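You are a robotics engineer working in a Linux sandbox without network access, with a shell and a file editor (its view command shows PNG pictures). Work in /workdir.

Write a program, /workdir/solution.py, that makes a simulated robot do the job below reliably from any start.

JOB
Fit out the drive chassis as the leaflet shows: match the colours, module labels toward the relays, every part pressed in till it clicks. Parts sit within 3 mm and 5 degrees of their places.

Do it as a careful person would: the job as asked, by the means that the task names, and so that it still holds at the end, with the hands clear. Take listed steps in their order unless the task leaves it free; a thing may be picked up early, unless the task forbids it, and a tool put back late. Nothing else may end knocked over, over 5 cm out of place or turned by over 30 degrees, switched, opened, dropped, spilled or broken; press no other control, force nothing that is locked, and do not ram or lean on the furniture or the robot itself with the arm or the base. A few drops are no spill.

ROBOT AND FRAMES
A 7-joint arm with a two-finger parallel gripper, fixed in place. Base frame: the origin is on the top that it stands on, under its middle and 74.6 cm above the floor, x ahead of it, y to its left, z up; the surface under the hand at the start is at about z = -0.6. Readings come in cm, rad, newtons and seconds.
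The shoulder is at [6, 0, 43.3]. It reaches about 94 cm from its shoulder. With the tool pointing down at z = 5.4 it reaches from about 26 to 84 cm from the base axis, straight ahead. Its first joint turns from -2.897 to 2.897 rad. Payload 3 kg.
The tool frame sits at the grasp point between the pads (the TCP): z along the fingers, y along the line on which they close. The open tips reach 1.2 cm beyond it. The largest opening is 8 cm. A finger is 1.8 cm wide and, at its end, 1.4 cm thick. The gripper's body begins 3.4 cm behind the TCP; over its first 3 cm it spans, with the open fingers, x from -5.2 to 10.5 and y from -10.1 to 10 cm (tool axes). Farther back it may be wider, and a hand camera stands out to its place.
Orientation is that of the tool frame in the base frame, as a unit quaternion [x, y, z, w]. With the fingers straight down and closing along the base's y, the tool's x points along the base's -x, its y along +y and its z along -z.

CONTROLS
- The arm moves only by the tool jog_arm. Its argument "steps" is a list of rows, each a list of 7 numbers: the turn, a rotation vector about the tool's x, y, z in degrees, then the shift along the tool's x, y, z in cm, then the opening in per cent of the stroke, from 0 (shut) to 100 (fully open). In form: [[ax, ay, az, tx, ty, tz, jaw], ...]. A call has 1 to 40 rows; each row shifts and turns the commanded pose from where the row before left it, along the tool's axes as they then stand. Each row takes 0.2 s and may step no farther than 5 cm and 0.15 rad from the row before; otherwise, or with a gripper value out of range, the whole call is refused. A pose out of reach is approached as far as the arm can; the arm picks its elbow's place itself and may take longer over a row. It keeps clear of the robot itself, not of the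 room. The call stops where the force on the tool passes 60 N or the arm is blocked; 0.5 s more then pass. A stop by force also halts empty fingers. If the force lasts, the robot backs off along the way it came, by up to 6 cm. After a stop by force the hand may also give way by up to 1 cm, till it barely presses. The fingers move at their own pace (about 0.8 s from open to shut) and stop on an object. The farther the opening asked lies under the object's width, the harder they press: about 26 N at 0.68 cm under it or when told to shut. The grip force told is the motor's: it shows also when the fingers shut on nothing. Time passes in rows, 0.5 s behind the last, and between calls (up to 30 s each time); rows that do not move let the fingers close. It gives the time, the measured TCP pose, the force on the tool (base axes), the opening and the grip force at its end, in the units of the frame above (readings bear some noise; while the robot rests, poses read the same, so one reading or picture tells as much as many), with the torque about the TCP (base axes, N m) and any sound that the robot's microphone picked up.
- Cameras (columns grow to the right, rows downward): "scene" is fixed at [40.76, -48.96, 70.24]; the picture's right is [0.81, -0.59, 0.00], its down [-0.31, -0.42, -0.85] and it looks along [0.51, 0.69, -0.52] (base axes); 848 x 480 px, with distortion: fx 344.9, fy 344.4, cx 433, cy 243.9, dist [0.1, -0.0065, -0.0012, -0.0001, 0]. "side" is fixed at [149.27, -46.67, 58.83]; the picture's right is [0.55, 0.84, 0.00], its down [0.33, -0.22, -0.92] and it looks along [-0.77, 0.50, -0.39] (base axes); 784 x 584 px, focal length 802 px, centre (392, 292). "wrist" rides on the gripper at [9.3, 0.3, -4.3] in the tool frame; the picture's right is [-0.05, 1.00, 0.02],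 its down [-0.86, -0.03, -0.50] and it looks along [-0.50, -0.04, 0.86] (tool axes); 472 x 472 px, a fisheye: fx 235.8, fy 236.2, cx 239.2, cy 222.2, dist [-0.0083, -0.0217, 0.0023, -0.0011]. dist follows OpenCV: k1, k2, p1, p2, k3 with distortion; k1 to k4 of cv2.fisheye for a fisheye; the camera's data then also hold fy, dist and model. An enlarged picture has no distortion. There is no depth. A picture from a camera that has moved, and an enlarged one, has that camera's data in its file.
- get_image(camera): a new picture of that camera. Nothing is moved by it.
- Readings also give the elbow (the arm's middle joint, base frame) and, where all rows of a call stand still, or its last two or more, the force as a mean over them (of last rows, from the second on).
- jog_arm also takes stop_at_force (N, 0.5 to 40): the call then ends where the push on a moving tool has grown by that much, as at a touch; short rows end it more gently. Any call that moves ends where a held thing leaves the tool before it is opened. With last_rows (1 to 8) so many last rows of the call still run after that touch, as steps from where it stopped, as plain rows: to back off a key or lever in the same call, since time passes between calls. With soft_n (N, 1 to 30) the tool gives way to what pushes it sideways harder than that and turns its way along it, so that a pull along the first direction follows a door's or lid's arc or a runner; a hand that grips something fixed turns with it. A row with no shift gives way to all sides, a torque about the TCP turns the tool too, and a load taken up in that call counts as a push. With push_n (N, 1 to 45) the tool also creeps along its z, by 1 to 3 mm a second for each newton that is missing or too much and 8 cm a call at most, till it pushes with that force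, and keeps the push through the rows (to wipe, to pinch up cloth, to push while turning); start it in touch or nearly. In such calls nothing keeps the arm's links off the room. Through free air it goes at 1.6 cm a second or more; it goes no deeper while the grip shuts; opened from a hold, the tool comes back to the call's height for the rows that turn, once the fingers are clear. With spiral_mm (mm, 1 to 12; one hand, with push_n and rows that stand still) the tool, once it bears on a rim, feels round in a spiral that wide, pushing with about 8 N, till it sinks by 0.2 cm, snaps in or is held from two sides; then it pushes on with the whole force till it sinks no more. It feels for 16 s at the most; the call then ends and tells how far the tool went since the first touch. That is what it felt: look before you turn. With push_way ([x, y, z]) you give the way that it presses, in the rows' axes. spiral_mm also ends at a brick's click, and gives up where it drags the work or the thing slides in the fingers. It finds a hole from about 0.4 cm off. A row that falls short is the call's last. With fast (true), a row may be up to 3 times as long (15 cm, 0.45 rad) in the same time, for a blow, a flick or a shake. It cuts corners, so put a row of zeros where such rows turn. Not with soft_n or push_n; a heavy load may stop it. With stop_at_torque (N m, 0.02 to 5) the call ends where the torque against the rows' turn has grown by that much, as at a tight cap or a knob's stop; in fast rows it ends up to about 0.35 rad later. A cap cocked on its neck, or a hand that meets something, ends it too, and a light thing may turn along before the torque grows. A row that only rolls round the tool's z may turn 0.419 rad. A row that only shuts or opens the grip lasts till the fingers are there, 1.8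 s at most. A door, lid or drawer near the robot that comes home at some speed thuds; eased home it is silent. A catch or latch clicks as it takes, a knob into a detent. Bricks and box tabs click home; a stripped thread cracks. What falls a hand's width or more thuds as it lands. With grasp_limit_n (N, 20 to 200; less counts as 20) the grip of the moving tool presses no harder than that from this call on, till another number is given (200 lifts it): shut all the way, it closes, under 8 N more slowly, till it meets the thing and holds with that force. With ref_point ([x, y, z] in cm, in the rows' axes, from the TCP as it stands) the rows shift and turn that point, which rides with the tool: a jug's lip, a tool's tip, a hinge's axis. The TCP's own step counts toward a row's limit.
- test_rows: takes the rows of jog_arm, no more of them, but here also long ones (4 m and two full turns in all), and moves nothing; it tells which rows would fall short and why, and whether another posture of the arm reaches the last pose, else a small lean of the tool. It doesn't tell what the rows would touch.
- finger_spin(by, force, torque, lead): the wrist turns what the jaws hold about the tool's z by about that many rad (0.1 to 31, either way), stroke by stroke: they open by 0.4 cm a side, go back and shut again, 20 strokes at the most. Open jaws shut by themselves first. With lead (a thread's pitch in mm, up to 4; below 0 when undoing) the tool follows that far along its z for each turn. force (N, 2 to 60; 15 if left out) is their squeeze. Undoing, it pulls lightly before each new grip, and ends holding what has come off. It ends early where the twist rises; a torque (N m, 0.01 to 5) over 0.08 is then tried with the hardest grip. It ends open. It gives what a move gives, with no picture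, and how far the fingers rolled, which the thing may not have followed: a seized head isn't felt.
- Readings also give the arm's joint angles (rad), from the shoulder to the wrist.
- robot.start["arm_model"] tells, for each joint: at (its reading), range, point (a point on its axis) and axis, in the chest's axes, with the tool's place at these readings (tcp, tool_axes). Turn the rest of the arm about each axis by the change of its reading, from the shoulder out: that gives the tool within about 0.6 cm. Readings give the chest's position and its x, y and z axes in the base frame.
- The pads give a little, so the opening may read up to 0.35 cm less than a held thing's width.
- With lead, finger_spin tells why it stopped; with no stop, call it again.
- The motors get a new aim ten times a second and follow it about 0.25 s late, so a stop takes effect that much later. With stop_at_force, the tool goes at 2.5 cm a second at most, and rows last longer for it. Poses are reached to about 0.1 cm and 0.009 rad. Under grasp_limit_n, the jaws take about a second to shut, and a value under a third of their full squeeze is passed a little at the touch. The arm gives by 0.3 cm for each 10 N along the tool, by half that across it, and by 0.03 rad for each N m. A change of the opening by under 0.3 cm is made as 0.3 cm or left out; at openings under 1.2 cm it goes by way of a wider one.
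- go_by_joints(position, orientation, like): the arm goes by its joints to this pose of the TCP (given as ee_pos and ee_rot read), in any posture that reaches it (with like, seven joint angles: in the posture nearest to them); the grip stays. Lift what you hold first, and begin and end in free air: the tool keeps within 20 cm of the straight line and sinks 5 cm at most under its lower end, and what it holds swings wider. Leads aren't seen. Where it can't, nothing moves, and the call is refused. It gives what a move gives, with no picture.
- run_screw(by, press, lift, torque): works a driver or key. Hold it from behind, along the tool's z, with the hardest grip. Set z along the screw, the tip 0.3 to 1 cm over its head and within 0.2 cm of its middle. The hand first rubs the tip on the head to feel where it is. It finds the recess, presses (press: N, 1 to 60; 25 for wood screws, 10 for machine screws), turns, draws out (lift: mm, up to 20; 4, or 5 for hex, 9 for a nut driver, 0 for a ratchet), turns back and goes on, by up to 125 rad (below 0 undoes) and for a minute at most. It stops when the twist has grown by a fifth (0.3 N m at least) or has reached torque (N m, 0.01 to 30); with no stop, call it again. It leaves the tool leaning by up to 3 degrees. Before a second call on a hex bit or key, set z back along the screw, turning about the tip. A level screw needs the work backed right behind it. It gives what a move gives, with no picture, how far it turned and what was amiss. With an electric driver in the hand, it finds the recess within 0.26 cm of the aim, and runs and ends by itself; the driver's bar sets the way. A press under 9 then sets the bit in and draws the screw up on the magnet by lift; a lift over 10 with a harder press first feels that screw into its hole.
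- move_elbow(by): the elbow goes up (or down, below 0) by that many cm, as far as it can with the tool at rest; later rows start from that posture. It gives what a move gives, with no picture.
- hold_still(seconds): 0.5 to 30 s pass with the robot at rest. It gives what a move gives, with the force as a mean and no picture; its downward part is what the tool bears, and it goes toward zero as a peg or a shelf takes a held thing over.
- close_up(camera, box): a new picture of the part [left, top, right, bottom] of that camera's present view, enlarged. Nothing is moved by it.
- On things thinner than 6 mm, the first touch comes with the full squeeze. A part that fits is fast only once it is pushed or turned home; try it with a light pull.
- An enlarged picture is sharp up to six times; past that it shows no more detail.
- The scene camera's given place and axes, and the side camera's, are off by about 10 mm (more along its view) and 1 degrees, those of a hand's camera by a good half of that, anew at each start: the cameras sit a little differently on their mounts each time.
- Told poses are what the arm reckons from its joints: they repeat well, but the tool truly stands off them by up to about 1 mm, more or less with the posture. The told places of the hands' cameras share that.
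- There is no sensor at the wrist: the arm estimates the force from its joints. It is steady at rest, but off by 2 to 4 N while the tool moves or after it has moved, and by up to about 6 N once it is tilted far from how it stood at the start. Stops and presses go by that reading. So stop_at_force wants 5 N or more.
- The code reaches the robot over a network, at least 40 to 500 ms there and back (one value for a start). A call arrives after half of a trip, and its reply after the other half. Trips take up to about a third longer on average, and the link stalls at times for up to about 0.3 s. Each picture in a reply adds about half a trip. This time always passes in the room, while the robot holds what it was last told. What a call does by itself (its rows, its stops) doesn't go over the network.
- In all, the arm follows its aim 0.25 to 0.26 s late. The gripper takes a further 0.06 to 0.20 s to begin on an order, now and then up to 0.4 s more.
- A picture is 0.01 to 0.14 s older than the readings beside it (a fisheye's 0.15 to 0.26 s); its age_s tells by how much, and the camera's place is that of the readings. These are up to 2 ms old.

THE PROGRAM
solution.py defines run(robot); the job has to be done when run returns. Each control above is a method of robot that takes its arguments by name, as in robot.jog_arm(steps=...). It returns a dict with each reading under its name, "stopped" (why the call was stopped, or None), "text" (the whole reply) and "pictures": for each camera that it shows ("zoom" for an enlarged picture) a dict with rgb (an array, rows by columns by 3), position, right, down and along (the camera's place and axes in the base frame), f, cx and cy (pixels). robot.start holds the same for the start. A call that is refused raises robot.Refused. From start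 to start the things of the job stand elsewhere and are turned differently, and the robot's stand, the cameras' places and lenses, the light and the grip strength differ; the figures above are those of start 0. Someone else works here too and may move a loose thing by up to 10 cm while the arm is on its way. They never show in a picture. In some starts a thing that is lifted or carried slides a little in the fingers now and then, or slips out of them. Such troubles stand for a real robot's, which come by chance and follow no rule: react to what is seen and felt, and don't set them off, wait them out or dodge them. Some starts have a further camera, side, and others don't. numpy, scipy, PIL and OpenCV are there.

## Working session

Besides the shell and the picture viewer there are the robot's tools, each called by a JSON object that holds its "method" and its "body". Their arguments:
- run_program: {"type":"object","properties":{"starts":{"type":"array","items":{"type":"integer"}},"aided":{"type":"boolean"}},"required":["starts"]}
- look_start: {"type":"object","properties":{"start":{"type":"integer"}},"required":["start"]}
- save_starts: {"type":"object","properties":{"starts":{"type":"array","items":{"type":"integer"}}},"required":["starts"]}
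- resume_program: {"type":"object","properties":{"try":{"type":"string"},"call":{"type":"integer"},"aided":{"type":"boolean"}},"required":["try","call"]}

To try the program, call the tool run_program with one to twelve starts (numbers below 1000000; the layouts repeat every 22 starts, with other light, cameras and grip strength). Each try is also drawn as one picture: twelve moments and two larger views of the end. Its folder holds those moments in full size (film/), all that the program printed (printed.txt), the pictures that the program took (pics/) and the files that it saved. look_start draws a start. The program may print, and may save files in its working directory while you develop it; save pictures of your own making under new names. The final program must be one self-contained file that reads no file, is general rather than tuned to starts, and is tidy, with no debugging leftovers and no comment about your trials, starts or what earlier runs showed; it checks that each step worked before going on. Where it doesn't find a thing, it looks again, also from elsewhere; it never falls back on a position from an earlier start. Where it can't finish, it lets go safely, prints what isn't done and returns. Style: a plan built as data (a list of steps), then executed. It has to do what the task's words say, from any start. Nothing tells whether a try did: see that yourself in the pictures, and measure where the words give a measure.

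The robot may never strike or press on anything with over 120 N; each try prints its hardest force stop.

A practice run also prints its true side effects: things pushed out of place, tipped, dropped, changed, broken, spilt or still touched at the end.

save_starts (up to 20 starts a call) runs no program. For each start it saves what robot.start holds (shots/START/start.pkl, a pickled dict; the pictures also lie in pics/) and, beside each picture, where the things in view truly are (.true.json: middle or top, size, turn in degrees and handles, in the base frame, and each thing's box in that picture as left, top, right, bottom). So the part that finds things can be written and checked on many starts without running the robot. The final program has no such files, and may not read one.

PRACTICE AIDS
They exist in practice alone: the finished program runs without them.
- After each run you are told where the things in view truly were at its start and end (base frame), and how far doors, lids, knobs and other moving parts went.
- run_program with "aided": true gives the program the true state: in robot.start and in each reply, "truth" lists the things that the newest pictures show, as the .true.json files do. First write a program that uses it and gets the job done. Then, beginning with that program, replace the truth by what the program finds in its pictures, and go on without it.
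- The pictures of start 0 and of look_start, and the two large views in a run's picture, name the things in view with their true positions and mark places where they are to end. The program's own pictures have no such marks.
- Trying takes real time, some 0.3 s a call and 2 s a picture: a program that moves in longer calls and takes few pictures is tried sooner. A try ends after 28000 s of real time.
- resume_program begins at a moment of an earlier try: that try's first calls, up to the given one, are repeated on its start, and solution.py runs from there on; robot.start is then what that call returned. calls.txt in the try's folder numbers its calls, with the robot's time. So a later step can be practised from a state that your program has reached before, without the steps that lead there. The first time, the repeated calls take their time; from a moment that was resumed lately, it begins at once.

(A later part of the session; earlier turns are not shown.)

{"method": "run_program", "body": {"starts": [182,183,184,185,186,187,188,189,190,191,195,202]}}

```text
start 182: the program ran to its end; ended at 1886 s after 1288 calls; force stops 1, the hardest at 66 N; side effects: none; picture: runs/023_start182/film.png
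truly, at the start (base frame, cm): drive chassis middle [48.5, 33.2, 2.2], turned 116.0 degrees; white power module middle [57.0, 0.5, 4.0], turned 138.0 degrees; orange drive module middle [67.7, 21.6, 1.2], turned -55.0 degrees; yellow drive module middle [68.0, -2.7, 1.2], turned -114.0 degrees; teal drive module middle [48.5, -5.9, 1.2], turned -128.0 degrees; white terminal plug middle [40.5, 56.1, 2.4], turned 123.0 degrees; orange terminal plug middle [29.4, 63.3, 0.8], turned -163.0 degrees; yellow terminal plug middle [34.2, 52.5, 2.4], turned -60.0 degrees; teal terminal plug middle [50.4, 56.2, 0.8], turned -144.0 degrees; plug-in relay middle [37.1, 47.5, 3.2], turned 115.0 degrees; plug-in relay middle [31.3, 57.5, 3.2], turned -60.0 degrees; plug-in relay middle [23.6, 39.9, 1.0], turned -57.0 degrees; red flat fuse middle [13.0, 58.0, 0.5], turned -46.0 degrees; blue flat fuse middle [17.6, 47.5, 0.5], turned -145.0 degrees; clock battery middle [21.1, 54.1, 3.5], turned -75.0 degrees; drive chassis leaflet middle [21.4, 17.3, 13.2], turned 120.0 degrees
truly, at the end (base frame, cm): drive chassis middle [48.5, 33.2, 2.2], turned 116.0 degrees; white power module middle [48.9, 24.4, 4.6], turned 116.0 degrees; orange drive module middle [46.6, 29.3, 4.6], turned 116.0 degrees; yellow drive module middle [44.2, 34.1, 4.6], turned 116.0 degrees; teal drive module middle [41.9, 38.9, 4.6], turned 116.0 degrees; white terminal plug middle [47.7, 23.9, 8.1], turned -64.0 degrees; orange terminal plug middle [45.4, 28.7, 8.1], turned 116.0 degrees; yellow terminal plug middle [43.1, 33.6, 8.1], turned -65.0 degrees; teal terminal plug middle [40.7, 38.4, 8.1], turned -64.0 degrees; plug-in relay middle [52.9, 34.7, 3.6], turned -64.0 degrees; plug-in relay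 middle [54.6, 31.1, 3.6], turned -64.0 degrees; plug-in relay middle [56.4, 27.4, 3.6], turned 116.0 degrees; red flat fuse middle [51.3, 37.9, 3.2], turned -64.0 degrees; blue flat fuse middle [50.0, 40.6, 3.2], turned 116.0 degrees; clock battery middle [48.6, 43.5, 3.2], turned -48.0 degrees
1288 1818 ++++++++++++++ 204s 608s

start 183: the program ran to its end; ended at 1946 s after 1074 calls; force stops 0; side effects: none; picture: runs/023_start183/film.png
truly, at the start (base frame, cm): drive chassis middle [46.8, 37.7, 1.7], turned -144.0 degrees; white power module middle [47.0, 14.7, 3.5], turned 127.0 degrees; orange drive module middle [67.7, 26.6, 0.7], turned 104.0 degrees; yellow drive module middle [61.3, 15.5, 3.5], turned 127.0 degrees; teal drive module middle [51.8, 8.3, 3.5], turned 127.0 degrees; white terminal plug middle [41.8, 59.6, 0.2], turned -23.0 degrees; orange terminal plug middle [36.8, 68.9, 0.2], turned 140.0 degrees; yellow terminal plug middle [26.9, 56.6, 1.9], turned -55.0 degrees; teal terminal plug middle [38.6, 63.1, 0.2], turned -26.0 degrees; plug-in relay middle [30.3, 51.9, 2.6], turned -55.0 degrees; plug-in relay middle [18.9, 64.5, 0.5], turned -145.0 degrees; plug-in relay middle [23.6, 47.2, 2.6], turned 131.0 degrees; red flat fuse middle [8.9, 55.1, 0.0], turned 21.0 degrees; blue flat fuse middle [30.2, 44.3, 0.0], turned 32.0 degrees; clock battery middle [14.4, 57.1, 3.0], turned -117.0 degrees; chassis plug board middle [25.8, 55.8, 0.4], turned 125.0 degrees
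truly, at the end (base frame, cm): drive chassis middle [46.8, 37.7, 1.7], turned -144.0 degrees; white power module middle [55.3, 39.7, 4.1], turned -144.0 degrees; orange drive module middle [51.0, 36.5, 4.1], turned -144.0 degrees; yellow drive module middle [46.6, 33.3, 4.1], turned -144.0 degrees; teal drive module middle [42.3, 30.2, 4.1], turned -144.0 degrees; white terminal plug middle [56.0, 38.6, 7.6], turned 36.0 degrees; orange terminal plug middle [51.7, 35.4, 7.6], turned 35.0 degrees; yellow terminal plug middle [47.4, 32.3, 7.6], turned 36.0 degrees; teal terminal plug middle [43.0, 29.2, 7.6], turned 35.0 degrees; plug-in relay middle [47.9, 44.1, 3.2], turned 36.0 degrees; plug-in relay middle [51.1, 46.5, 3.1], turned -144.0 degrees; plug-in relay middle [44.6, 41.8, 3.1], turned -144.0 degrees; red flat fuse middle [41.6, 39.7, 2.6], turned -144.0 degrees; blue flat fuse middle [39.3, 38.0, 2.6], turned -144.0 degrees; clock battery middle [36.6, 36.1, 2.6], turned 160.0 degrees
1074 1657 ++++++++++++++

start 184: the program ran to its end; ended at 1523 s after 1090 calls; force stops 0; side effects: none; picture: runs/023_start184/film.png
truly, at the start (base frame, cm): drive chassis middle [58.7, 5.7, 1.9], turned 176.0 degrees; white power module middle [41.0, -17.9, 3.7], turned 70.0 degrees; orange drive module middle [54.9, -14.3, 3.7], turned 70.0 degrees; yellow drive module middle [67.1, -17.7, 0.9], turned 34.0 degrees; teal drive module middle [34.7, -25.1, 2.7], turned -109.0 degrees; white terminal plug middle [74.3, 18.6, 0.5], turned 83.0 degrees; orange terminal plug middle [78.0, 30.3, 0.5], turned -101.0 degrees; yellow terminal plug middle [63.1, 33.1, 2.1], turned -102.0 degrees; teal terminal plug middle [61.7, 19.9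, 0.5], turned 58.0 degrees; plug-in relay middle [62.0, 27.5, 2.9], turned -102.0 degrees; plug-in relay middle [64.3, 38.8, 2.9], turned 73.0 degrees; plug-in relay middle [45.2, 25.4, 0.7], turned -80.0 degrees; red flat fuse middle [45.6, 29.2, 0.2], turned -90.0 degrees; blue flat fuse middle [73.7, 47.8, 0.2], turned 46.0 degrees; clock battery middle [57.5, 42.6, 3.2], turned 124.0 degrees; chassis module board middle [47.9, -16.1, 0.6], turned 70.0 degrees
truly, at the end (base frame, cm): drive chassis middle [58.7, 5.7, 1.9], turned 176.0 degrees; white power module middle [66.5, 1.6, 4.3], turned 176.0 degrees; orange drive module middle [61.1, 2.0, 4.3], turned 176.0 degrees; yellow drive module middle [55.7, 2.4, 4.3], turned 176.0 degrees; teal drive module middle [50.4, 2.8, 4.3], turned 176.0 degrees; white terminal plug middle [66.4, 0.4, 7.8], turned 175.0 degrees; orange terminal plug middle [61.0, 0.7, 7.8], turned 176.0 degrees; yellow terminal plug middle [55.6, 1.1, 7.8], turned -4.0 degrees; teal terminal plug middle [50.3, 1.5, 7.9], turned 176.0 degrees; plug-in relay middle [59.6, 10.3, 3.3], turned 175.0 degrees; plug-in relay middle [67.7, 9.7, 3.3], turned 176.0 degrees; plug-in relay middle [63.7, 10.0, 3.3], turned -4.0 degrees; red flat fuse middle [56.0, 10.6, 2.9], turned 176.0 degrees; blue flat fuse middle [53.1, 10.8, 2.9], turned 176.0 degrees; clock battery middle [49.8, 11.0, 2.9], turned 72.0 degrees
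1090 1457 ++++++++++++++

start 185: the program ran to its end; ended at 1708 s after 1259 calls; force stops 0; side effects: none; picture: runs/023_start185/film.png
truly, at the start (base frame, cm): drive chassis middle [37.0, 47.0, 1.6], turned 133.0 degrees; white power module middle [46.6, 25.6, 3.5], turned 127.0 degrees; orange drive module middle [56.3, 32.8, 3.5], turned 127.0 degrees; yellow drive module middle [50.9, 39.7, 2.4], turned -49.0 degrees; teal drive module middle [51.5, 19.1, 3.5], turned 127.0 degrees; white terminal plug middle [28.3, 71.9, 0.2], turned 65.0 degrees; orange terminal plug middle [24.6, 76.4, 0.2], turned 91.0 degrees; yellow terminal plug middle [15.2, 62.0, 1.9], turned -39.0 degrees; teal terminal plug middle [24.3, 64.0, 1.9], turned -39.0 degrees; plug-in relay middle [24.5, 54.4, 0.4], turned 8.0 degrees; plug-in relay middle [10.7, 65.6, 2.6], turned -39.0 degrees; plug-in relay middle [14.6, 51.9, 2.6], turned -39.0 degrees; red flat fuse middle [7.4, 57.7, 1.9], turned 142.0 degrees; blue flat fuse middle [1.9, 52.7, -0.1], turned -25.0 degrees; clock battery middle [4.9, 59.2, 2.9], turned -73.0 degrees; drive chassis leaflet middle [15.5, 26.1, 12.6], turned 140.0 degrees
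truly, at the end (base frame, cm): drive chassis middle [37.0, 47.0, 1.6], turned 133.0 degrees; white power module middle [40.0, 38.7, 4.0], turned 133.0 degrees; orange drive module middle [36.3, 42.7, 4.0], turned 133.0 degrees; yellow drive module middle [32.6, 46.6, 4.0], turned 133.0 degrees; teal drive module middle [28.9, 50.6, 4.0], turned 133.0 degrees; white terminal plug middle [39.1, 37.8, 7.6], turned 133.0 degrees; orange terminal plug middle [35.4, 41.8, 7.6], turned 133.0 degrees; yellow terminal plug middle [31.7, 45.8, 7.6], turned 133.0 degrees; teal terminal plug middle [28.0, 49.7, 7.6], turned 133.0 degrees; plug-in relay middle [46.3, 43.8, 3.1], turned -47.0 degrees; plug-in relay middle [43.6, 46.8, 3.1], turned -47.0 degrees; plug-in relay middle [40.8, 49.8, 3.1], turned -47.0 degrees; red flat fuse middle [38.3, 52.4, 2.6], turned 134.0 degrees; blue flat fuse middle [36.3, 54.6, 2.6], turned 133.0 degrees; clock battery middle [34.1, 57.0, 2.6], turned -61.0 degrees
1259 1654 ++++++++++++++ 517s 683s 1164s

start 186: the program ran to its end; ended at 2161 s after 1562 calls; force stops 0; side effects: none; picture: runs/023_start186/film.png
truly, at the start (base frame, cm): drive chassis middle [56.8, 9.5, 2.1], turned 95.0 degrees; white power module middle [46.6, -31.3, 1.1], turned 109.0 degrees; orange drive module middle [69.0, -10.7, 1.1], turned -84.0 degrees; yellow drive module middle [59.3, -19.6, 4.0], turned 94.0 degrees; teal drive module middle [36.3, -22.3, 1.1], turned -8.0 degrees; white terminal plug middle [67.5, 33.7, 0.6], turned 78.0 degrees; orange terminal plug middle [59.4, 46.6, 0.6], turned 47.0 degrees; yellow terminal plug middle [51.8, 46.3, 0.6], turned -87.0 degrees; teal terminal plug middle [66.2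, 37.6, 0.6], turned 72.0 degrees; plug-in relay middle [51.8, 28.0, 3.1], turned -86.0 degrees; plug-in relay middle [51.0, 39.9, 3.1], turned -86.0 degrees; plug-in relay middle [36.1, 44.7, 0.9], turned 36.0 degrees; red flat fuse middle [42.8, 48.5, 0.3], turned -17.0 degrees; blue flat fuse middle [42.7, 36.8, 2.4], turned -86.0 degrees; clock battery middle [44.5, 40.6, 3.5], turned -7.0 degrees; drive chassis leaflet middle [24.2, 14.7, 13.1], turned 96.0 degrees
truly, at the end (base frame, cm): drive chassis middle [56.8, 9.5, 2.1], turned 95.0 degrees; white power module middle [54.0, 0.9, 4.6], turned 95.0 degrees; orange drive module middle [53.5, 6.4, 4.6], turned 95.0 degrees; yellow drive module middle [53.0, 12.0, 4.6], turned 95.0 degrees; teal drive module middle [52.5, 17.5, 4.6], turned 95.0 degrees; white terminal plug middle [52.7, 0.7, 8.3], turned -84.0 degrees; orange terminal plug middle [52.2, 6.3, 8.3], turned 95.0 degrees; yellow terminal plug middle [51.7, 11.9, 8.3], turned -84.0 degrees; teal terminal plug middle [51.2, 17.4, 8.3], turned -84.0 degrees; plug-in relay middle [61.6, 9.4, 3.6], turned -85.0 degrees; plug-in relay middle [58.3, 9.2, 2.8], turned -137.0 degrees; plug-in relay middle [62.4, 1.0, 3.6], turned 95.0 degrees; red flat fuse middle [61.3, 13.1, 3.1], turned 95.0 degrees; blue flat fuse middle [61.0, 16.1, 3.1], turned -85.0 degrees; clock battery middle [60.7, 19.5, 3.1], turned 18.0 degrees; chassis module board middle [52.8, -15.8, 0.8], turned 94.0 degrees
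1562 1946 +++++++++-++++ 198s 201:it slipped out 219:lie where it did 720s 1136s 1194:o way to take it 1202:o way to take it 1209:o way to take it 1216:o way to take it 1223:o way to take it 1230:o way to take it 1237:o way to take it 1244:o way to take it 1251:o way to take it 1258:o way to take it 1481:o way to take it 14

start 187: the program ran to its end; ended at 3170 s after 2283 calls; force stops 1, the hardest at 60 N; side effects: none; picture: runs/023_start187/film.png
truly, at the start (base frame, cm): drive chassis middle [46.9, 36.6, 1.5], turned 111.0 degrees; white power module middle [58.6, 2.9, 3.3], turned 133.0 degrees; orange drive module middle [67.2, 26.1, 2.2], turned 17.0 degrees; yellow drive module middle [67.3, 11.2, 3.3], turned 133.0 degrees; teal drive module middle [51.0, -5.1, 0.5], turned 67.0 degrees; white terminal plug middle [35.0, 70.7, 0.0], turned -128.0 degrees; orange terminal plug middle [46.4, 61.3, 0.0], turned -88.0 degrees; yellow terminal plug middle [36.3, 48.0, 0.0], turned -71.0 degrees; teal terminal plug middle [42.9, 65.6, 0.0], turned 103.0 degrees; plug-in relay middle [19.3, 65.2, 0.3], turned -155.0 degrees; plug-in relay middle [25.3, 61.8, 2.4], turned -54.0 degrees; plug-in relay middle [12.2, 60.0, 0.3], turned 32.0 degrees; red flat fuse middle [13.4, 48.4, -0.3], turned 109.0 degrees; blue flat fuse middle [22.8, 39.5, -0.3], turned 137.0 degrees; clock battery middle [17.0, 59.7, 2.8], turned -107.0 degrees; drive chassis leaflet middle [21.1, 19.5, 12.5], turned 126.0 degrees
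truly, at the end (base frame, cm): drive chassis middle [46.9, 36.6, 1.5], turned 111.0 degrees; white power module middle [46.5, 27.8, 3.9], turned 110.0 degrees; orange drive module middle [44.6, 32.9, 3.9], turned 110.0 degrees; yellow drive module middle [42.8, 38.0, 3.9], turned 110.0 degrees; teal drive module middle [40.8, 43.0, 3.9], turned 111.0 degrees; white terminal plug middle [45.4, 27.4, 7.4], turned -70.0 degrees; orange terminal plug middle [43.5, 32.5, 7.4], turned -69.0 degrees; yellow terminal plug middle [41.6, 37.5, 7.4], turned -69.0 degrees; teal terminal plug middle [39.7, 42.6, 7.4], turned -69.0 degrees; plug-in relay middle [51.5, 37.7, 2.9], turned -69.0 degrees; plug-in relay middle [54.3, 30.1, 2.9], turned -69.0 degrees; plug-in relay middle [52.9, 33.9, 2.9], turned 111.0 degrees; red flat fuse middle [50.2, 41.1, 2.4], turned 111.0 degrees; blue flat fuse middle [49.2, 43.9, 2.4], turned 111.0 degrees; clock battery middle [-7.3, 56.6, 0.0], turned -90.0 degrees
2283 2706 +++++++++++++- 442s 925s 1014s 1346:lie where it did 1419:it has moved 1475:it has moved 1526:it has moved 1548:it has moved 1568:it has moved 1590:it has moved 1614:it has moved 1636:it has moved 1658:it has moved 1680:it has moved 1798:it has moved 1927:it has moved 1947s 1965:it has moved 2132:it has moved 2189

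start 188: the program ran to its end; ended at 2324 s after 1680 calls; force stops 1, the hardest at 710 N; side effects: none; picture: runs/023_start188/film.png
truly, at the start (base frame, cm): drive chassis middle [40.7, 43.4, 1.9], turned 124.0 degrees; white power module middle [51.0, 13.2, 3.7], turned 116.0 degrees; orange drive module middle [61.4, 39.1, 0.9], turned 90.0 degrees; yellow drive module middle [61.8, 18.4, 3.7], turned 116.0 degrees; teal drive module middle [37.2, 17.9, 2.3], turned -143.0 degrees; white terminal plug middle [40.3, 71.6, 0.4], turned -165.0 degrees; orange terminal plug middle [27.9, 79.6, 0.4], turned 165.0 degrees; yellow terminal plug middle [23.1, 62.9, 2.1], turned -64.0 degrees; teal terminal plug middle [38.6, 60.3, 0.4], turned 115.0 degrees; plug-in relay middle [30.9, 53.8, 0.7], turned -127.0 degrees; plug-in relay middle [17.3, 72.9, 0.7], turned 19.0 degrees; plug-in relay middle [18.2, 47.0, 0.7], turned -36.0 degrees; red flat fuse middle [14.2, 62.4, 2.2], turned -64.0 degrees; blue flat fuse middle [-1.1, 51.1, 0.1], turned 2.0 degrees; clock battery middle [11.5, 64.4, 3.2], turned -160.0 degrees; drive chassis leaflet middle [17.5, 26.8, 12.9], turned 127.0 degrees
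truly, at the end (base frame, cm): drive chassis middle [40.3, 43.8, 1.9], turned 126.0 degrees; white power module middle [42.2, 35.1, 4.3], turned 126.0 degrees; orange drive module middle [39.0, 39.5, 4.3], turned 126.0 degrees; yellow drive module middle [35.9, 43.9, 4.3], turned 126.0 degrees; teal drive module middle [32.7, 48.3, 4.3], turned 126.0 degrees; white terminal plug middle [41.1, 34.4, 7.9], turned -54.0 degrees; orange terminal plug middle [37.9, 38.8, 7.9], turned 125.0 degrees; yellow terminal plug middle [34.8, 43.2, 7.9], turned 126.0 degrees; teal terminal plug middle [31.6, 47.6, 7.9], turned -54.0 degrees; plug-in relay middle [44.4, 46.0, 3.6], turned -54.0 degrees; plug-in relay middle [46.7, 42.7, 3.3], turned -54.0 degrees; plug-in relay middle [49.1, 39.4, 3.3], turned -54.0 degrees; red flat fuse middle [42.2, 49.0, 2.9], turned 126.0 degrees; blue flat fuse middle [40.5, 51.4, 2.9], turned 126.0 degrees; clock battery middle [38.6, 53.9, 2.9], turned -162.0 degrees
1680 2172 ++++++++++++++ 504:lie where it did 585s 587:owhere to put it 834s 1274s 1326s

start 189: the program ran to its end; ended at 6816 s after 4666 calls; force stops 0; side effects: none; picture: runs/023_start189/film.png
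truly, at the start (base frame, cm): drive chassis middle [55.2, 4.1, 1.5], turned 114.0 degrees; white power module middle [48.0, -29.7, 3.4], turned 108.0 degrees; orange drive module middle [66.0, -10.9, 2.4], turned 90.0 degrees; yellow drive module middle [68.6, -35.7, 0.5], turned 90.0 degrees; teal drive module middle [33.6, -23.8, 0.5], turned -171.0 degrees; white terminal plug middle [66.1, 23.8, 0.0], turned 157.0 degrees; orange terminal plug middle [62.3, 41.7, 0.0], turned 69.0 degrees; yellow terminal plug middle [53.0, 29.9, 1.7], turned -88.0 degrees; teal terminal plug middle [60.4, 23.9, 1.7], turned -90.0 degrees; plug-in relay middle [52.9, 24.0, 2.5], turned -90.0 degrees; plug-in relay middle [51.4, 41.5, 0.3], turned 179.0 degrees; plug-in relay middle [40.6, 41.3, 0.3], turned -178.0 degrees; red flat fuse middle [35.7, 33.9, -0.3], turned 3.0 degrees; blue flat fuse middle [44.6, 28.9, 1.8], turned -90.0 degrees; clock battery middle [44.9, 39.1, 2.8], turned 51.0 degrees; chassis module board middle [52.5, -23.9, 0.2], turned 108.0 degrees
truly, at the end (base frame, cm): drive chassis middle [55.2, 4.1, 1.5], turned 115.0 degrees; white power module middle [55.4, -4.9, 3.9], turned 114.0 degrees; orange drive module middle [53.1, 0.2, 3.9], turned 115.0 degrees; yellow drive module middle [50.8, 5.2, 3.9], turned 115.0 degrees; teal drive module middle [48.5, 10.2, 3.9], turned 114.0 degrees; white terminal plug middle [66.0, 23.6, 0.0], turned 158.0 degrees; orange terminal plug middle [51.9, -0.4, 7.6], turned 115.0 degrees; yellow terminal plug middle [49.6, 4.6, 7.6], turned -65.0 degrees; teal terminal plug middle [47.3, 9.7, 7.6], turned 114.0 degrees; plug-in relay middle [61.5, 1.8, 3.0], turned 114.0 degrees; plug-in relay middle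 [59.8, 5.6, 3.0], turned -66.0 degrees; plug-in relay middle [40.6, 41.3, 0.3], turned -178.0 degrees; red flat fuse middle [58.2, 9.0, 2.5], turned -65.0 degrees; blue flat fuse middle [57.0, 11.7, 2.5], turned 114.0 degrees; clock battery middle [55.5, 14.7, 2.5], turned 86.0 degrees
4666 5190 ++++-+++-+++++ 287s 346s 495s 827:it wasn't found 1005:it wasn't found 1180:it wasn't found 1351:it wasn't found 1365s 1740:it wasn't found 1900:it wasn't found 2071:it wasn't found 2228:it wasn't found 2436:it wasn't found 2598:it wasn't found 2838s 2869s 2946:rs met something 2973:rs met something 3029:rs met so

start 190: the program ran to its end; ended at 1741 s after 1302 calls; force stops 0; side effects: none; picture: runs/023_start190/film.png
truly, at the start (base frame, cm): drive chassis middle [57.8, 26.9, 2.1], turned 29.0 degrees; white power module middle [41.4, -10.6, 1.1], turned 41.0 degrees; orange drive module middle [71.7, 6.2, 1.1], turned -84.0 degrees; yellow drive module middle [63.1, -4.1, 3.9], turned 102.0 degrees; teal drive module middle [49.7, 1.4, 3.9], turned 102.0 degrees; white terminal plug middle [62.3, 57.6, 0.7], turned 173.0 degrees; orange terminal plug middle [57.4, 61.8, 0.7], turned 5.0 degrees; yellow terminal plug middle [46.7, 51.6, 2.3], turned -76.0 degrees; teal terminal plug middle [59.3, 53.0, 0.7], turned 34.0 degrees; plug-in relay middle [46.8, 38.3, 0.9], turned -86.0 degrees; plug-in relay middle [45.3, 57.2, 3.1], turned -76.0 degrees; plug-in relay middle [31.4, 46.7, 0.9], turned 112.0 degrees; red flat fuse middle [40.9, 64.5, 0.4], turned -26.0 degrees; blue flat fuse middle [39.0, 48.7, 2.4], turned -76.0 degrees; clock battery middle [37.5, 57.7, 3.4], turned -40.0 degrees; drive chassis leaflet middle [25.2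, 19.0, 13.2], turned 105.0 degrees
truly, at the end (base frame, cm): drive chassis middle [57.8, 26.9, 2.1], turned 29.0 degrees; white power module middle [49.0, 26.0, 4.5], turned 29.0 degrees; orange drive module middle [53.7, 28.6, 4.5], turned 29.0 degrees; yellow drive module middle [58.4, 31.2, 4.5], turned 29.0 degrees; teal drive module middle [63.1, 33.9, 4.5], turned 29.0 degrees; white terminal plug middle [48.3, 27.1, 8.0], turned 29.0 degrees; orange terminal plug middle [53.1, 29.8, 8.0], turned 29.0 degrees; yellow terminal plug middle [57.8, 32.3, 8.0], turned 29.0 degrees; teal terminal plug middle [62.5, 35.0, 8.2], turned 29.0 degrees; plug-in relay middle [59.5, 22.5, 3.6], turned -151.0 degrees; plug-in relay middle [56.0, 20.6, 3.6], turned -151.0 degrees; plug-in relay middle [52.4, 18.6, 3.6], turned 29.0 degrees; red flat fuse middle [62.7, 24.3, 3.1], turned 29.0 degrees; blue flat fuse middle [65.2, 25.8, 3.1], turned -151.0 degrees; clock battery middle [68.2, 27.3, 3.1], turned -88.0 degrees; chassis module board middle [56.4, -1.3, 0.9], turned 102.0 degrees
1302 1656 ++++++++++++++

start 191: the program ran to its end; ended at 2170 s after 1188 calls; force stops 1, the hardest at 70 N; side effects: none; picture: runs/023_start191/film.png
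truly, at the start (base frame, cm): drive chassis middle [55.2, 15.0, 2.3], turned -163.0 degrees; white power module middle [47.6, -23.0, 3.7], turned -180.0 degrees; orange drive module middle [73.1, -4.1, 1.9], turned -21.0 degrees; yellow drive module middle [63.1, 4.9, 2.0], turned -54.0 degrees; teal drive module middle [38.1, -12.5, 2.5], turned -174.0 degrees; white terminal plug middle [64.9, 31.4, 0.8], turned 180.0 degrees; orange terminal plug middle [67.6, 34.3, 0.8], turned -105.0 degrees; yellow terminal plug middle [50.3, 37.9, 2.5], turned -83.0 degrees; teal terminal plug middle [63.1, 41.6, 0.8], turned -173.0 degrees; plug-in relay middle [51.1, 31.9, 3.3], turned -78.0 degrees; plug-in relay middle [49.5, 43.8, 3.3], turned -83.0 degrees; plug-in relay middle [35.2, 27.2, 1.1], turned 116.0 degrees; red flat fuse middle [38.5, 53.0, 0.5], turned 40.0 degrees; blue flat fuse middle [27.8, 39.1, 0.5], turned 168.0 degrees; clock battery middle [39.2, 44.8, 3.7], turned -140.0 degrees; drive chassis leaflet middle [25.4, 5.3, 13.3], turned 96.0 degrees
truly, at the end (base frame, cm): drive chassis middle [55.2, 15.0, 2.3], turned -163.0 degrees; white power module middle [64.3, 14.0, 4.8], turned -163.0 degrees; orange drive module middle [58.9, 12.3, 4.8], turned -163.0 degrees; yellow drive module middle [53.6, 10.7, 4.8], turned -163.0 degrees; teal drive module middle [48.2, 9.1, 4.8], turned -163.0 degrees; white terminal plug middle [64.7, 12.7, 8.5], turned -163.0 degrees; orange terminal plug middle [59.3, 11.1, 8.4], turned -164.0 degrees; yellow terminal plug middle [54.0, 9.5, 8.5], turned -163.0 degrees; teal terminal plug middle [48.6, 7.9, 8.5], turned -163.0 degrees; plug-in relay middle [62.4, 22.2, 3.8], turned -163.0 degrees; plug-in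 relay middle [54.4, 19.7, 3.8], turned -163.0 degrees; plug-in relay middle [58.4, 21.0, 3.8], turned -163.0 degrees; red flat fuse middle [50.8, 18.7, 3.3], turned -163.0 degrees; blue flat fuse middle [47.9, 17.8, 3.3], turned -163.0 degrees; clock battery middle [44.6, 16.8, 3.3], turned 28.0 degrees; chassis module board middle [56.4, -11.5, 1.0], turned 88.0 degrees
1188 1935 ++++++++++++++

start 195: the program ran to its end; ended at 1945 s after 1394 calls; force stops 0; side effects: none; picture: runs/023_start195/film.png
truly, at the start (base frame, cm): drive chassis middle [52.5, 30.8, 1.9], turned -127.0 degrees; white power module middle [80.3, 43.0, 3.2], turned -118.0 degrees; orange drive module middle [70.8, 44.2, 3.8], turned -120.0 degrees; yellow drive module middle [50.1, 53.2, 1.0], turned -17.0 degrees; teal drive module middle [60.4, 50.1, 3.8], turned -120.0 degrees; white terminal plug middle [24.0, 15.1, 0.5], turned -35.0 degrees; orange terminal plug middle [33.8, 25.0, 0.5], turned -154.0 degrees; yellow terminal plug middle [35.9, 10.5, 2.2], turned -116.0 degrees; teal terminal plug middle [30.3, 28.2, 0.5], turned 173.0 degrees; plug-in relay middle [45.3, 19.3, 0.8], turned -29.0 degrees; plug-in relay middle [33.6, 5.1, 2.9], turned 67.0 degrees; plug-in relay middle [47.2, -4.6, 0.8], turned 51.0 degrees; red flat fuse middle [43.2, -6.9, 0.2], turned 73.0 degrees; blue flat fuse middle [38.1, -5.1, 0.2], turned -113.0 degrees; clock battery middle [41.2, 2.9, 3.3], turned -19.0 degrees; drive chassis leaflet middle [70.0, 10.1, 13.0], turned -127.0 degrees
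truly, at the end (base frame, cm): drive chassis middle [52.5, 30.8, 1.9], turned -127.0 degrees; white power module middle [60.2, 35.1, 4.4], turned -127.0 degrees; orange drive module middle [56.9, 30.8, 4.4], turned -127.0 degrees; yellow drive module middle [53.6, 26.5, 4.4], turned -127.0 degrees; teal drive module middle [50.3, 22.1, 4.4], turned -127.0 degrees; white terminal plug middle [61.2, 34.4, 7.9], turned -127.0 degrees; orange terminal plug middle [57.9, 30.1, 7.9], turned -127.0 degrees; yellow terminal plug middle [54.7, 25.7, 7.9], turned -128.0 degrees; teal terminal plug middle [51.4, 21.4, 7.9], turned -127.0 degrees; plug-in relay middle [49.1, 34.0, 3.4], turned 53.0 degrees; plug-in relay middle [54.0, 40.5, 3.4], turned -127.0 degrees; plug-in relay middle [51.6, 37.3, 3.4], turned 53.0 degrees; red flat fuse middle [46.9, 31.1, 2.9], turned -127.0 degrees; blue flat fuse middle [45.1, 28.8, 2.9], turned -127.0 degrees; clock battery middle [43.1, 26.2, 2.9], turned 176.0 degrees; drive chassis leaflet middle [70.0, 10.1, 13.0], turned -127.0 degrees
1394 1794 ++++++++++++++ 1248:it has moved

start 202: the program ran to its end; ended at 2300 s after 1628 calls; force stops 0; side effects: none; picture: runs/023_start202/film.png
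truly, at the start (base frame, cm): drive chassis middle [52.6, 19.7, 1.3], turned 111.0 degrees; white power module middle [45.0, -22.0, 0.3], turned -80.0 degrees; orange drive module middle [57.6, -17.8, 0.3], turned -119.0 degrees; yellow drive module middle [69.7, 3.6, 0.3], turned -128.0 degrees; teal drive module middle [39.5, 5.0, 0.9], turned 120.0 degrees; white terminal plug middle [54.9, 36.4, -0.2], turned -92.0 degrees; orange terminal plug middle [60.6, 49.4, -0.2], turned -122.0 degrees; yellow terminal plug middle [49.0, 32.9, -0.2], turned 4.0 degrees; teal terminal plug middle [58.8, 44.5, -0.2], turned -166.0 degrees; plug-in relay middle [46.9, 40.4, 2.2], turned -79.0 degrees; plug-in relay middle [40.5, 56.8, 0.1], turned -148.0 degrees; plug-in relay middle [38.3, 32.6, 0.1], turned 177.0 degrees; red flat fuse middle [28.7, 51.0, -0.5], turned 30.0 degrees; blue flat fuse middle [31.1, 40.1, -0.5], turned -74.0 degrees; clock battery middle [38.6, 51.1, 2.6], turned 118.0 degrees; chassis plug board middle [44.4, 45.7, 0.0], turned 101.0 degrees
truly, at the end (base frame, cm): drive chassis middle [52.6, 19.7, 1.3], turned 111.0 degrees; white power module middle [52.3, 11.0, 3.7], turned 111.0 degrees; orange drive module middle [50.4, 16.0, 3.7], turned 110.0 degrees; yellow drive module middle [48.5, 21.0, 3.7], turned 111.0 degrees; teal drive module middle [46.6, 26.1, 3.7], turned 111.0 degrees; white terminal plug middle [51.1, 10.5, 7.2], turned -70.0 degrees; orange terminal plug middle [49.2, 15.6, 7.2], turned -70.0 degrees; yellow terminal plug middle [47.3, 20.6, 7.2], turned 111.0 degrees; teal terminal plug middle [45.4, 25.6, 7.2], turned -70.0 degrees; plug-in relay middle [57.2, 20.8, 2.7], turned -70.0 degrees; plug-in relay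 middle [59.9, 13.2, 2.8], turned -69.0 degrees; plug-in relay middle [58.6, 17.0, 2.7], turned -69.0 degrees; red flat fuse middle [55.9, 24.2, 2.3], turned 111.0 degrees; blue flat fuse middle [54.9, 26.9, 2.2], turned 110.0 degrees; clock battery middle [53.7, 30.0, 2.2], turned 137.0 degrees
1628 2149 ++++++++++++++ 296s 298:t in the fingers 537s 575s
```

```bash
cd /workdir/dev; grep -n "60 N\|passed\|force on\|block" ../runs/023_start188/log.txt | cut -c1-260 | head; grep -n "PLAN\|SETBACK\|  push\|CHECK" ../runs/023_start188/log.txt | sed 's/  */ /g' | cut -d: -f2- | cut -c1-110 | sed -n 22,90p
```

```text
161:[209]    . jog 3 18.0 [17.58 44.65  3.03] F [-1. -2.  0.] w 0.0 0 stopped in row 3: the force on the tool passed its limit at 710 N (the readings are from after the stop)
[631] PLAN teal module x+0/+0 o1.6 w2.52>seat:1 tcp[0. 0.8 1.89] to[33.28 48.18 4.32] 822
[657] push True True peak 3.6 left -0.03
[661] CHECK teal module True 0.92
[661] PLAN white plug y+22/+22 o1.6 w3.10>lie:15 tcp[ 1.3 0. -0.11] to[58.5 29.5 2.36] 863
[691] PLAN white plug y+52/-37 o1.6 w3.10>stand:7 tcp[1. 0. 0.76] to[60. 20.5 2.89] 895
[721] PLAN white plug x+0/+0 o1.6 w1.55>seat:1 tcp[0. 0. 1.35] to[41.35 33.9 7.86] 929
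[757] push True True peak 29.2 left -0.08
[761] CHECK white plug True 0.79
[761] PLAN orange plug z+24/+22 o1.6 w2.62>lie:20 tcp[1.09 0.64 0. ] to[58.5 29.5 2.36] 976
[790] PLAN orange plug y+52/-37 o1.6 w3.10>stand:7 tcp[1. 0. 0.76] to[60. 20.5 2.89] 1013
[819] PLAN orange plug x+0/+0 o1.6 w1.55>seat:1 tcp[0. 0. 1.35] to[38.3 38.39 7.86] 1047
[834] SETBACK the held thing left the tool; the commanded pose is now the measured one
[852] PLAN orange plug x-1/+0 o1.6 w1.55>seat:1 tcp[0. 0. 1.35] to[38.3 38.39 7.86] 1076
[883] push True True peak 27.9 left -0.07
[887] CHECK orange plug True 0.96
[887] PLAN yellow plug x+0/+0 o1.6 w1.55>seat:1 tcp[0. 0. 1.35] to[35.25 42.88 7.86] 1119
[922] push True True peak 31.7 left -0.11
[926] CHECK yellow plug True 0.96
[926] PLAN teal plug y+8/+7 o1.6 w3.10>lie:15 tcp[1.11 0. 1.54] to[60. 20.5 2.36] 1177
[950] PLAN teal plug y-30/+60 o1.6 w3.10>stand:7 tcp[1.08 0. 0.68] to[55.5 11.5 2.89] 1208
[979] PLAN teal plug x+0/+0 o1.6 w1.55>seat:1 tcp[0. 0. 1.35] to[32.2 47.37 7.86] 1243
[1018] push True True peak 37.7 left -0.11
[1022] CHECK teal plug True 0.95
[1022] PLAN relay K1 y-30/+60 o1.6 w2.71>stand:6 tcp[1.01 0. 1.46] to[61.5 -8. 1.68] 1306
[1052] PLAN relay K1 x+0/+0 o1.6 w2.13>seat:1 tcp[0. 0. 0.95] to[49.46 38.7 3.33] 1343
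[1092] push True True peak 30.5 left -0.34
[1096] CHECK relay K1 True 0.94
[1128] PLAN relay K2 y+1/+0 o1.6 w2.71>lie:14 tcp[0.8 0. 0.65] to[58.5 20.5 2.64] 1446
[1152] PLAN relay K2 y-38/+52 o1.6 w2.71>stand:8 tcp[0.99 0. 1.49] to[58.5 20.5 3.62] 1477
[1183] PLAN relay K2 x+0/+0 o1.6 w2.13>seat:2 tcp[0. 0. 2.26] to[47.2 42.12 3.34] 1512
[1222] push True True peak 34.3 left -0.12
[1226] CHECK relay K2 True 0.95
[1226] PLAN relay K3 y+46/-45 o1.6 w2.71>stand:10 tcp[0.96 0. 0.87] to[58.5 20.5 3.62] 1568
[1257] PLAN relay K3 x+0/+0 o1.6 w2.13>seat:2 tcp[0. 0. 2.26] to[44.92 45.47 3.31] 1609
[1274] SETBACK stopped in row 11: the held thing left the tool; the commanded pose is now the measured one
[1284] PLAN relay K3 x+2/-15 o1.6 w2.13>lie:32 tcp[0. 0.94 0.73] to[58.5 20.5 2.94] 1641
[1312] PLAN relay K3 x-37/+52 o1.6 w2.13>stand:8 tcp[0. 0.89 1.49] to[58.5 20.5 3.62] 1683
[1326] SETBACK the held thing left the tool; the commanded pose is now the measured one
[1391] PLAN relay K3 x+46/-45 o1.6 w2.13>stand:8 tcp[0. 0.87 0.87] to[61.5 14.5 3.62] 1749
[1420] PLAN relay K3 x+0/+0 o1.6 w2.13>seat:2 tcp[0. 0. 2.26] to[44.91 45.48 3.34] 1784
[1456] push True True peak 33.8 left 0.10
[1460] CHECK relay K3 True 0.98
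[1460] PLAN red fuse x-6/+0 o1.0 w1.16>seat:5 tcp[0. 0.57 2.02] to[42.86 48.53 2.86] 1844
[1499] push True True peak 31.1 left -0.08
[1503] CHECK red fuse True 0.96
[1503] PLAN blue fuse y+48/-37 o1.6 w2.91>slot:11 tcp[1.05 0. 1.38] to[29.74 65.98 2.17] 1914
[1533] PLAN blue fuse x+0/+0 o1.6 w1.16>seat:3 tcp[0. 0. 1.45] to[41.22 50.95 2.86] 1948
[1571] push True True peak 21.5 left -0.01
[1575] CHECK blue fuse True 0.96
[1575] PLAN battery y+7/+7 o1.6 w1.63>seat:2 tcp[0.03 0.02 1.48] to[39.37 53.68 2.82] 2008
[1613] push True True peak 30.3 left -0.35
[1617] CHECK battery True 0.84
[1632] PLAN battery y+12/+7 o1.6 w1.63>seat:2 tcp[0.03 0.02 1.48] to[39.39 53.67 2.79] 2093
[1673] push True True peak 44.1 left -0.45
[1677] CHECK battery True 0.92
```

```bash
cd /workdir/dev && W=140 ./lg 023_start188 192 240 '\. hol' | head -44; grep -n "^20[6-9] " ../runs/023_start188/calls.txt | cut -c1-400; W=130 ./lg 023_start188 1438 1460 '\. hol'
```

```text
[193] . go_ 0 [37.83 67.33 12.52] F [-1. -1. -2.] w 8.0 0 
[195] INSPECT white plug [40.5 71. 0.75] 0.9 [40.37 71.5 0.38] up[1. 0. 0.01]
[195] DRAG relay K1 16.0 ('[18.07 46.51 3.14] up[-0.34 0. -0.94]', array([5.91, 1.04, 0. ]))
[196] . jog 1 [37.84 67.39 12.56] F [-0. -1. -2.] w 0.02 0 
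[197] . go_ 0 [33. 63.72 13. ] F [-0. -1. -1.] w 0.02 0 
[198] . go_ 0 [27.85 59.08 13.42] F [-0. -1. -2.] w 0.02 0 
[199] . go_ 0 [22.85 53.31 13.99] F [-0. -1. -1.] w 0.02 0 
[200] . go_ 0 [18. 46.52 14.53] F [-1. -0. -0.] w 0.02 0 
[201] . go_ 0 [18.06 46.54 11.13] F [-1. -1. 0.] w 0.02 0 
[203] sight 0.95 d[-0. 0.06 0.04] r[-0. -0. 0.3]
[204] . jog 13 12 [18.09 46.67 5.03] F [-3. -1. -0.] w 0.02 0 
[205] sight 0.93 d[-0. 0.02 0.03] r[-0. 0. -0.2]
[206] . jog 1 [18.09 46.67 4.79] F [-3. -0. -0.] w 0.02 0 
[207] . jog 19 7 [18.07 46.73 3.26] F [-2. -1. 0.] w 0.02 0 stopped in row 17: touch
[208] . jog 1 18.0 [18.08 46.72 3.25] F [-3. -1. 7.] w 0.04 1 
[209] . jog 3 18.0 [17.58 44.65 3.03] F [-1. -2. 0.] w 0.0 0 stopped in row 3: the force on the tool passed its limit at 710 N (the readings
[210] . jog 6 [17.64 44.64 5.09] F [-1. -3. -1.] w 0.0 0 
[211] . jog 6 [17.56 44.69 11.61] F [-0. -1. -2.] w 0.0 0 
[212] . go_ 0 [20.78 55.53 16.45] F [-0. -2. -0.] w 0.0 0 
[215] . go_ 0 [14.31 62.65 16.43] F [-1. -1. -1.] w 0.0 0 
[218] . go_ 0 [23.92 51.03 16.48] F [-2. -0. -1.] w 0.0 0 
[220] refit plug tray 0.99 d[0. 0.05 0.01] r[-0. -0. -0.]
[221] . go_ 0 [13.15 45.5 14.84] F [-2. -1. -0.] w 0.0 0 
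[224] . go_ 0 [19.21 45.49 13.64] F [-0. -0. 0.] w 0.0 0 
[225] . go_ 0 [25.45 44.57 12.31] F [-2. -1. 0.] w 0.0 0 
[227] INSPECT relay K1 [17.85 45.1 0.54] 0.89 [19.1 47.23 0.66] up[ 1. -0. -0.04]
[227] DRAG relay K1 16.0 ('[18.99 46.81 3.11] up[ 0.34 0. -0.94]', array([5.64, 2.05, 0. ]))
[228] . jog 1 [25.43 44.58 12.33] F [-2. -1. 0.] w 0.0 0 
[229] . go_ 0 [18.96 46.85 11.19] F [-1. -2. -1.] w 0.0 0 
[231] sight 0.87 d[ 0.01 0.04 -0.16] r[ 0. -0. -0.2]
[232] . jog 13 12 [19. 46.87 4.77] F [-1. -1. -1.] w 0.0 0 
[233] sight 0.89 d[ 0.01 -0.06 0.17] r[-0. -0. 0.6]
[234] . jog 1 [18.91 46.8 4.65] F [-1. -1. -1.] w 0.0 0 
[235] . jog 19 7 [18.91 46.86 3.26] F [-1. -1. 0.] w 0.0 0 stopped in row 15: touch
[236] . jog 1 18.0 [18.91 46.87 3.25] F [-4. -3. 8.] w 0.02 1 
[237] . jog 3 18.0 [19.6 47.16 3.23] F [-6. -3. 7.] w 0.02 1 
[238] . jog 3 18.0 [20.38 47.5 3.22] F [-7. -5. 10.] w 0.02 2 
[239] . jog 3 18.0 [21.22 47.79 3.21] F [-7. -4. 12.] w 0.04 2 
[240] . jog 3 18.0 [21.96 48.11 3.24] F [-8. -3. 12.] w 0.04 3 
206:206 284.9 s jog_arm
207:207 289.0 s jog_arm
208:208 289.8 s jog_arm
209:209 291.1 s jog_arm
[1438] measure 0.94 d[0.02 0. 0.02] r[-0.1 -0.1 0.1] [45.09 45.41 5.73] up[-0. 0. 1.]
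[1439] refit chassis 0.81 d[ 0. -0. 0.01] r[-0. -0. -0.]
[1440] . jog 4 [44.84 45.45 7.17] F [-0. -1. -1.] w 1.96 21 
[1441] . jog 2 [44.87 45.45 6.89] F [-1. -1. -1.] w 1.96 21 
[1442] . jog 17 7 [44.85 45.57 6.24] F [-1. -1. 2.] w 1.96 21 stopped in row 10: touch
[1443] . jog 1 [44.83 45.53 6.2 ] F [-1. -1. 5.] w 1.96 22 
[1444] . jog 1 [44.87 45.57 6.1 ] F [-2. -2. 8.] w 1.96 21 
[1445] . jog 1 [44.89 45.58 6.07] F [-3. -3. 12.] w 1.96 21 
[1446] . jog 1 [44.89 45.59 6.05] F [-4. -4. 18.] w 1.96 21 
[1447] . jog 1 [44.92 45.58 6.01] F [-3. -5. 20.] w 1.96 21 
[1448] . jog 1 [44.92 45.57 6.01] F [-4. -4. 22.] w 1.96 21 
[1449] . jog 1 [44.89 45.56 5.97] F [-2. -4. 25.] w 1.96 21 
[1450] . jog 1 [44.89 45.56 5.97] F [-4. -3. 28.] w 1.96 21 
[1451] . jog 1 [44.87 45.54 5.96] F [-2. -3. 29.] w 1.96 21 
[1452] . jog 1 [44.84 45.54 5.95] F [-3. -5. 34.] w 1.96 22 
[1453] . jog 1 [44.84 45.52 5.73] F [ 2. 2. 21.] w 1.96 22 
[1454] . jog 1 [44.83 45.54 5.42] F [-2. -4. 3.] w 1.96 28 heard: snap
[1455] . jog 1 [44.83 45.54 5.42] F [-4. -6. 8.] w 1.96 28 
[1456] . jog 4 [44.88 45.58 5.56] F [ -3. -6. -19.] w 1.96 28 
[1456] push True True peak 33.8 left 0.10
[1457] . jog 1 [44.9 45.61 5.67] F [-0. -1. -0.] w 2.86 0 
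[1457] let go at [44.97 45.55 3.45] up[ 0. -0.01 1. ] in holder [ 0.03 -0.08 0.11] click True
[1458] . jog 6 [45.11 45.89 8.5 ] F [-1. -2. -1.] w 2.86 0 
[1459] . jog 4 [45.02 45.83 12.5 ] F [-1. 0. -1.] w 2.86 0 
[1460] CHECK relay K3 True 0.98
[1460] PLAN red fuse x-6/+0 o1.0 w1.16>seat:5 tcp[0. 0.57 2.02] to[42.86 48.53 2.86] 1844
```

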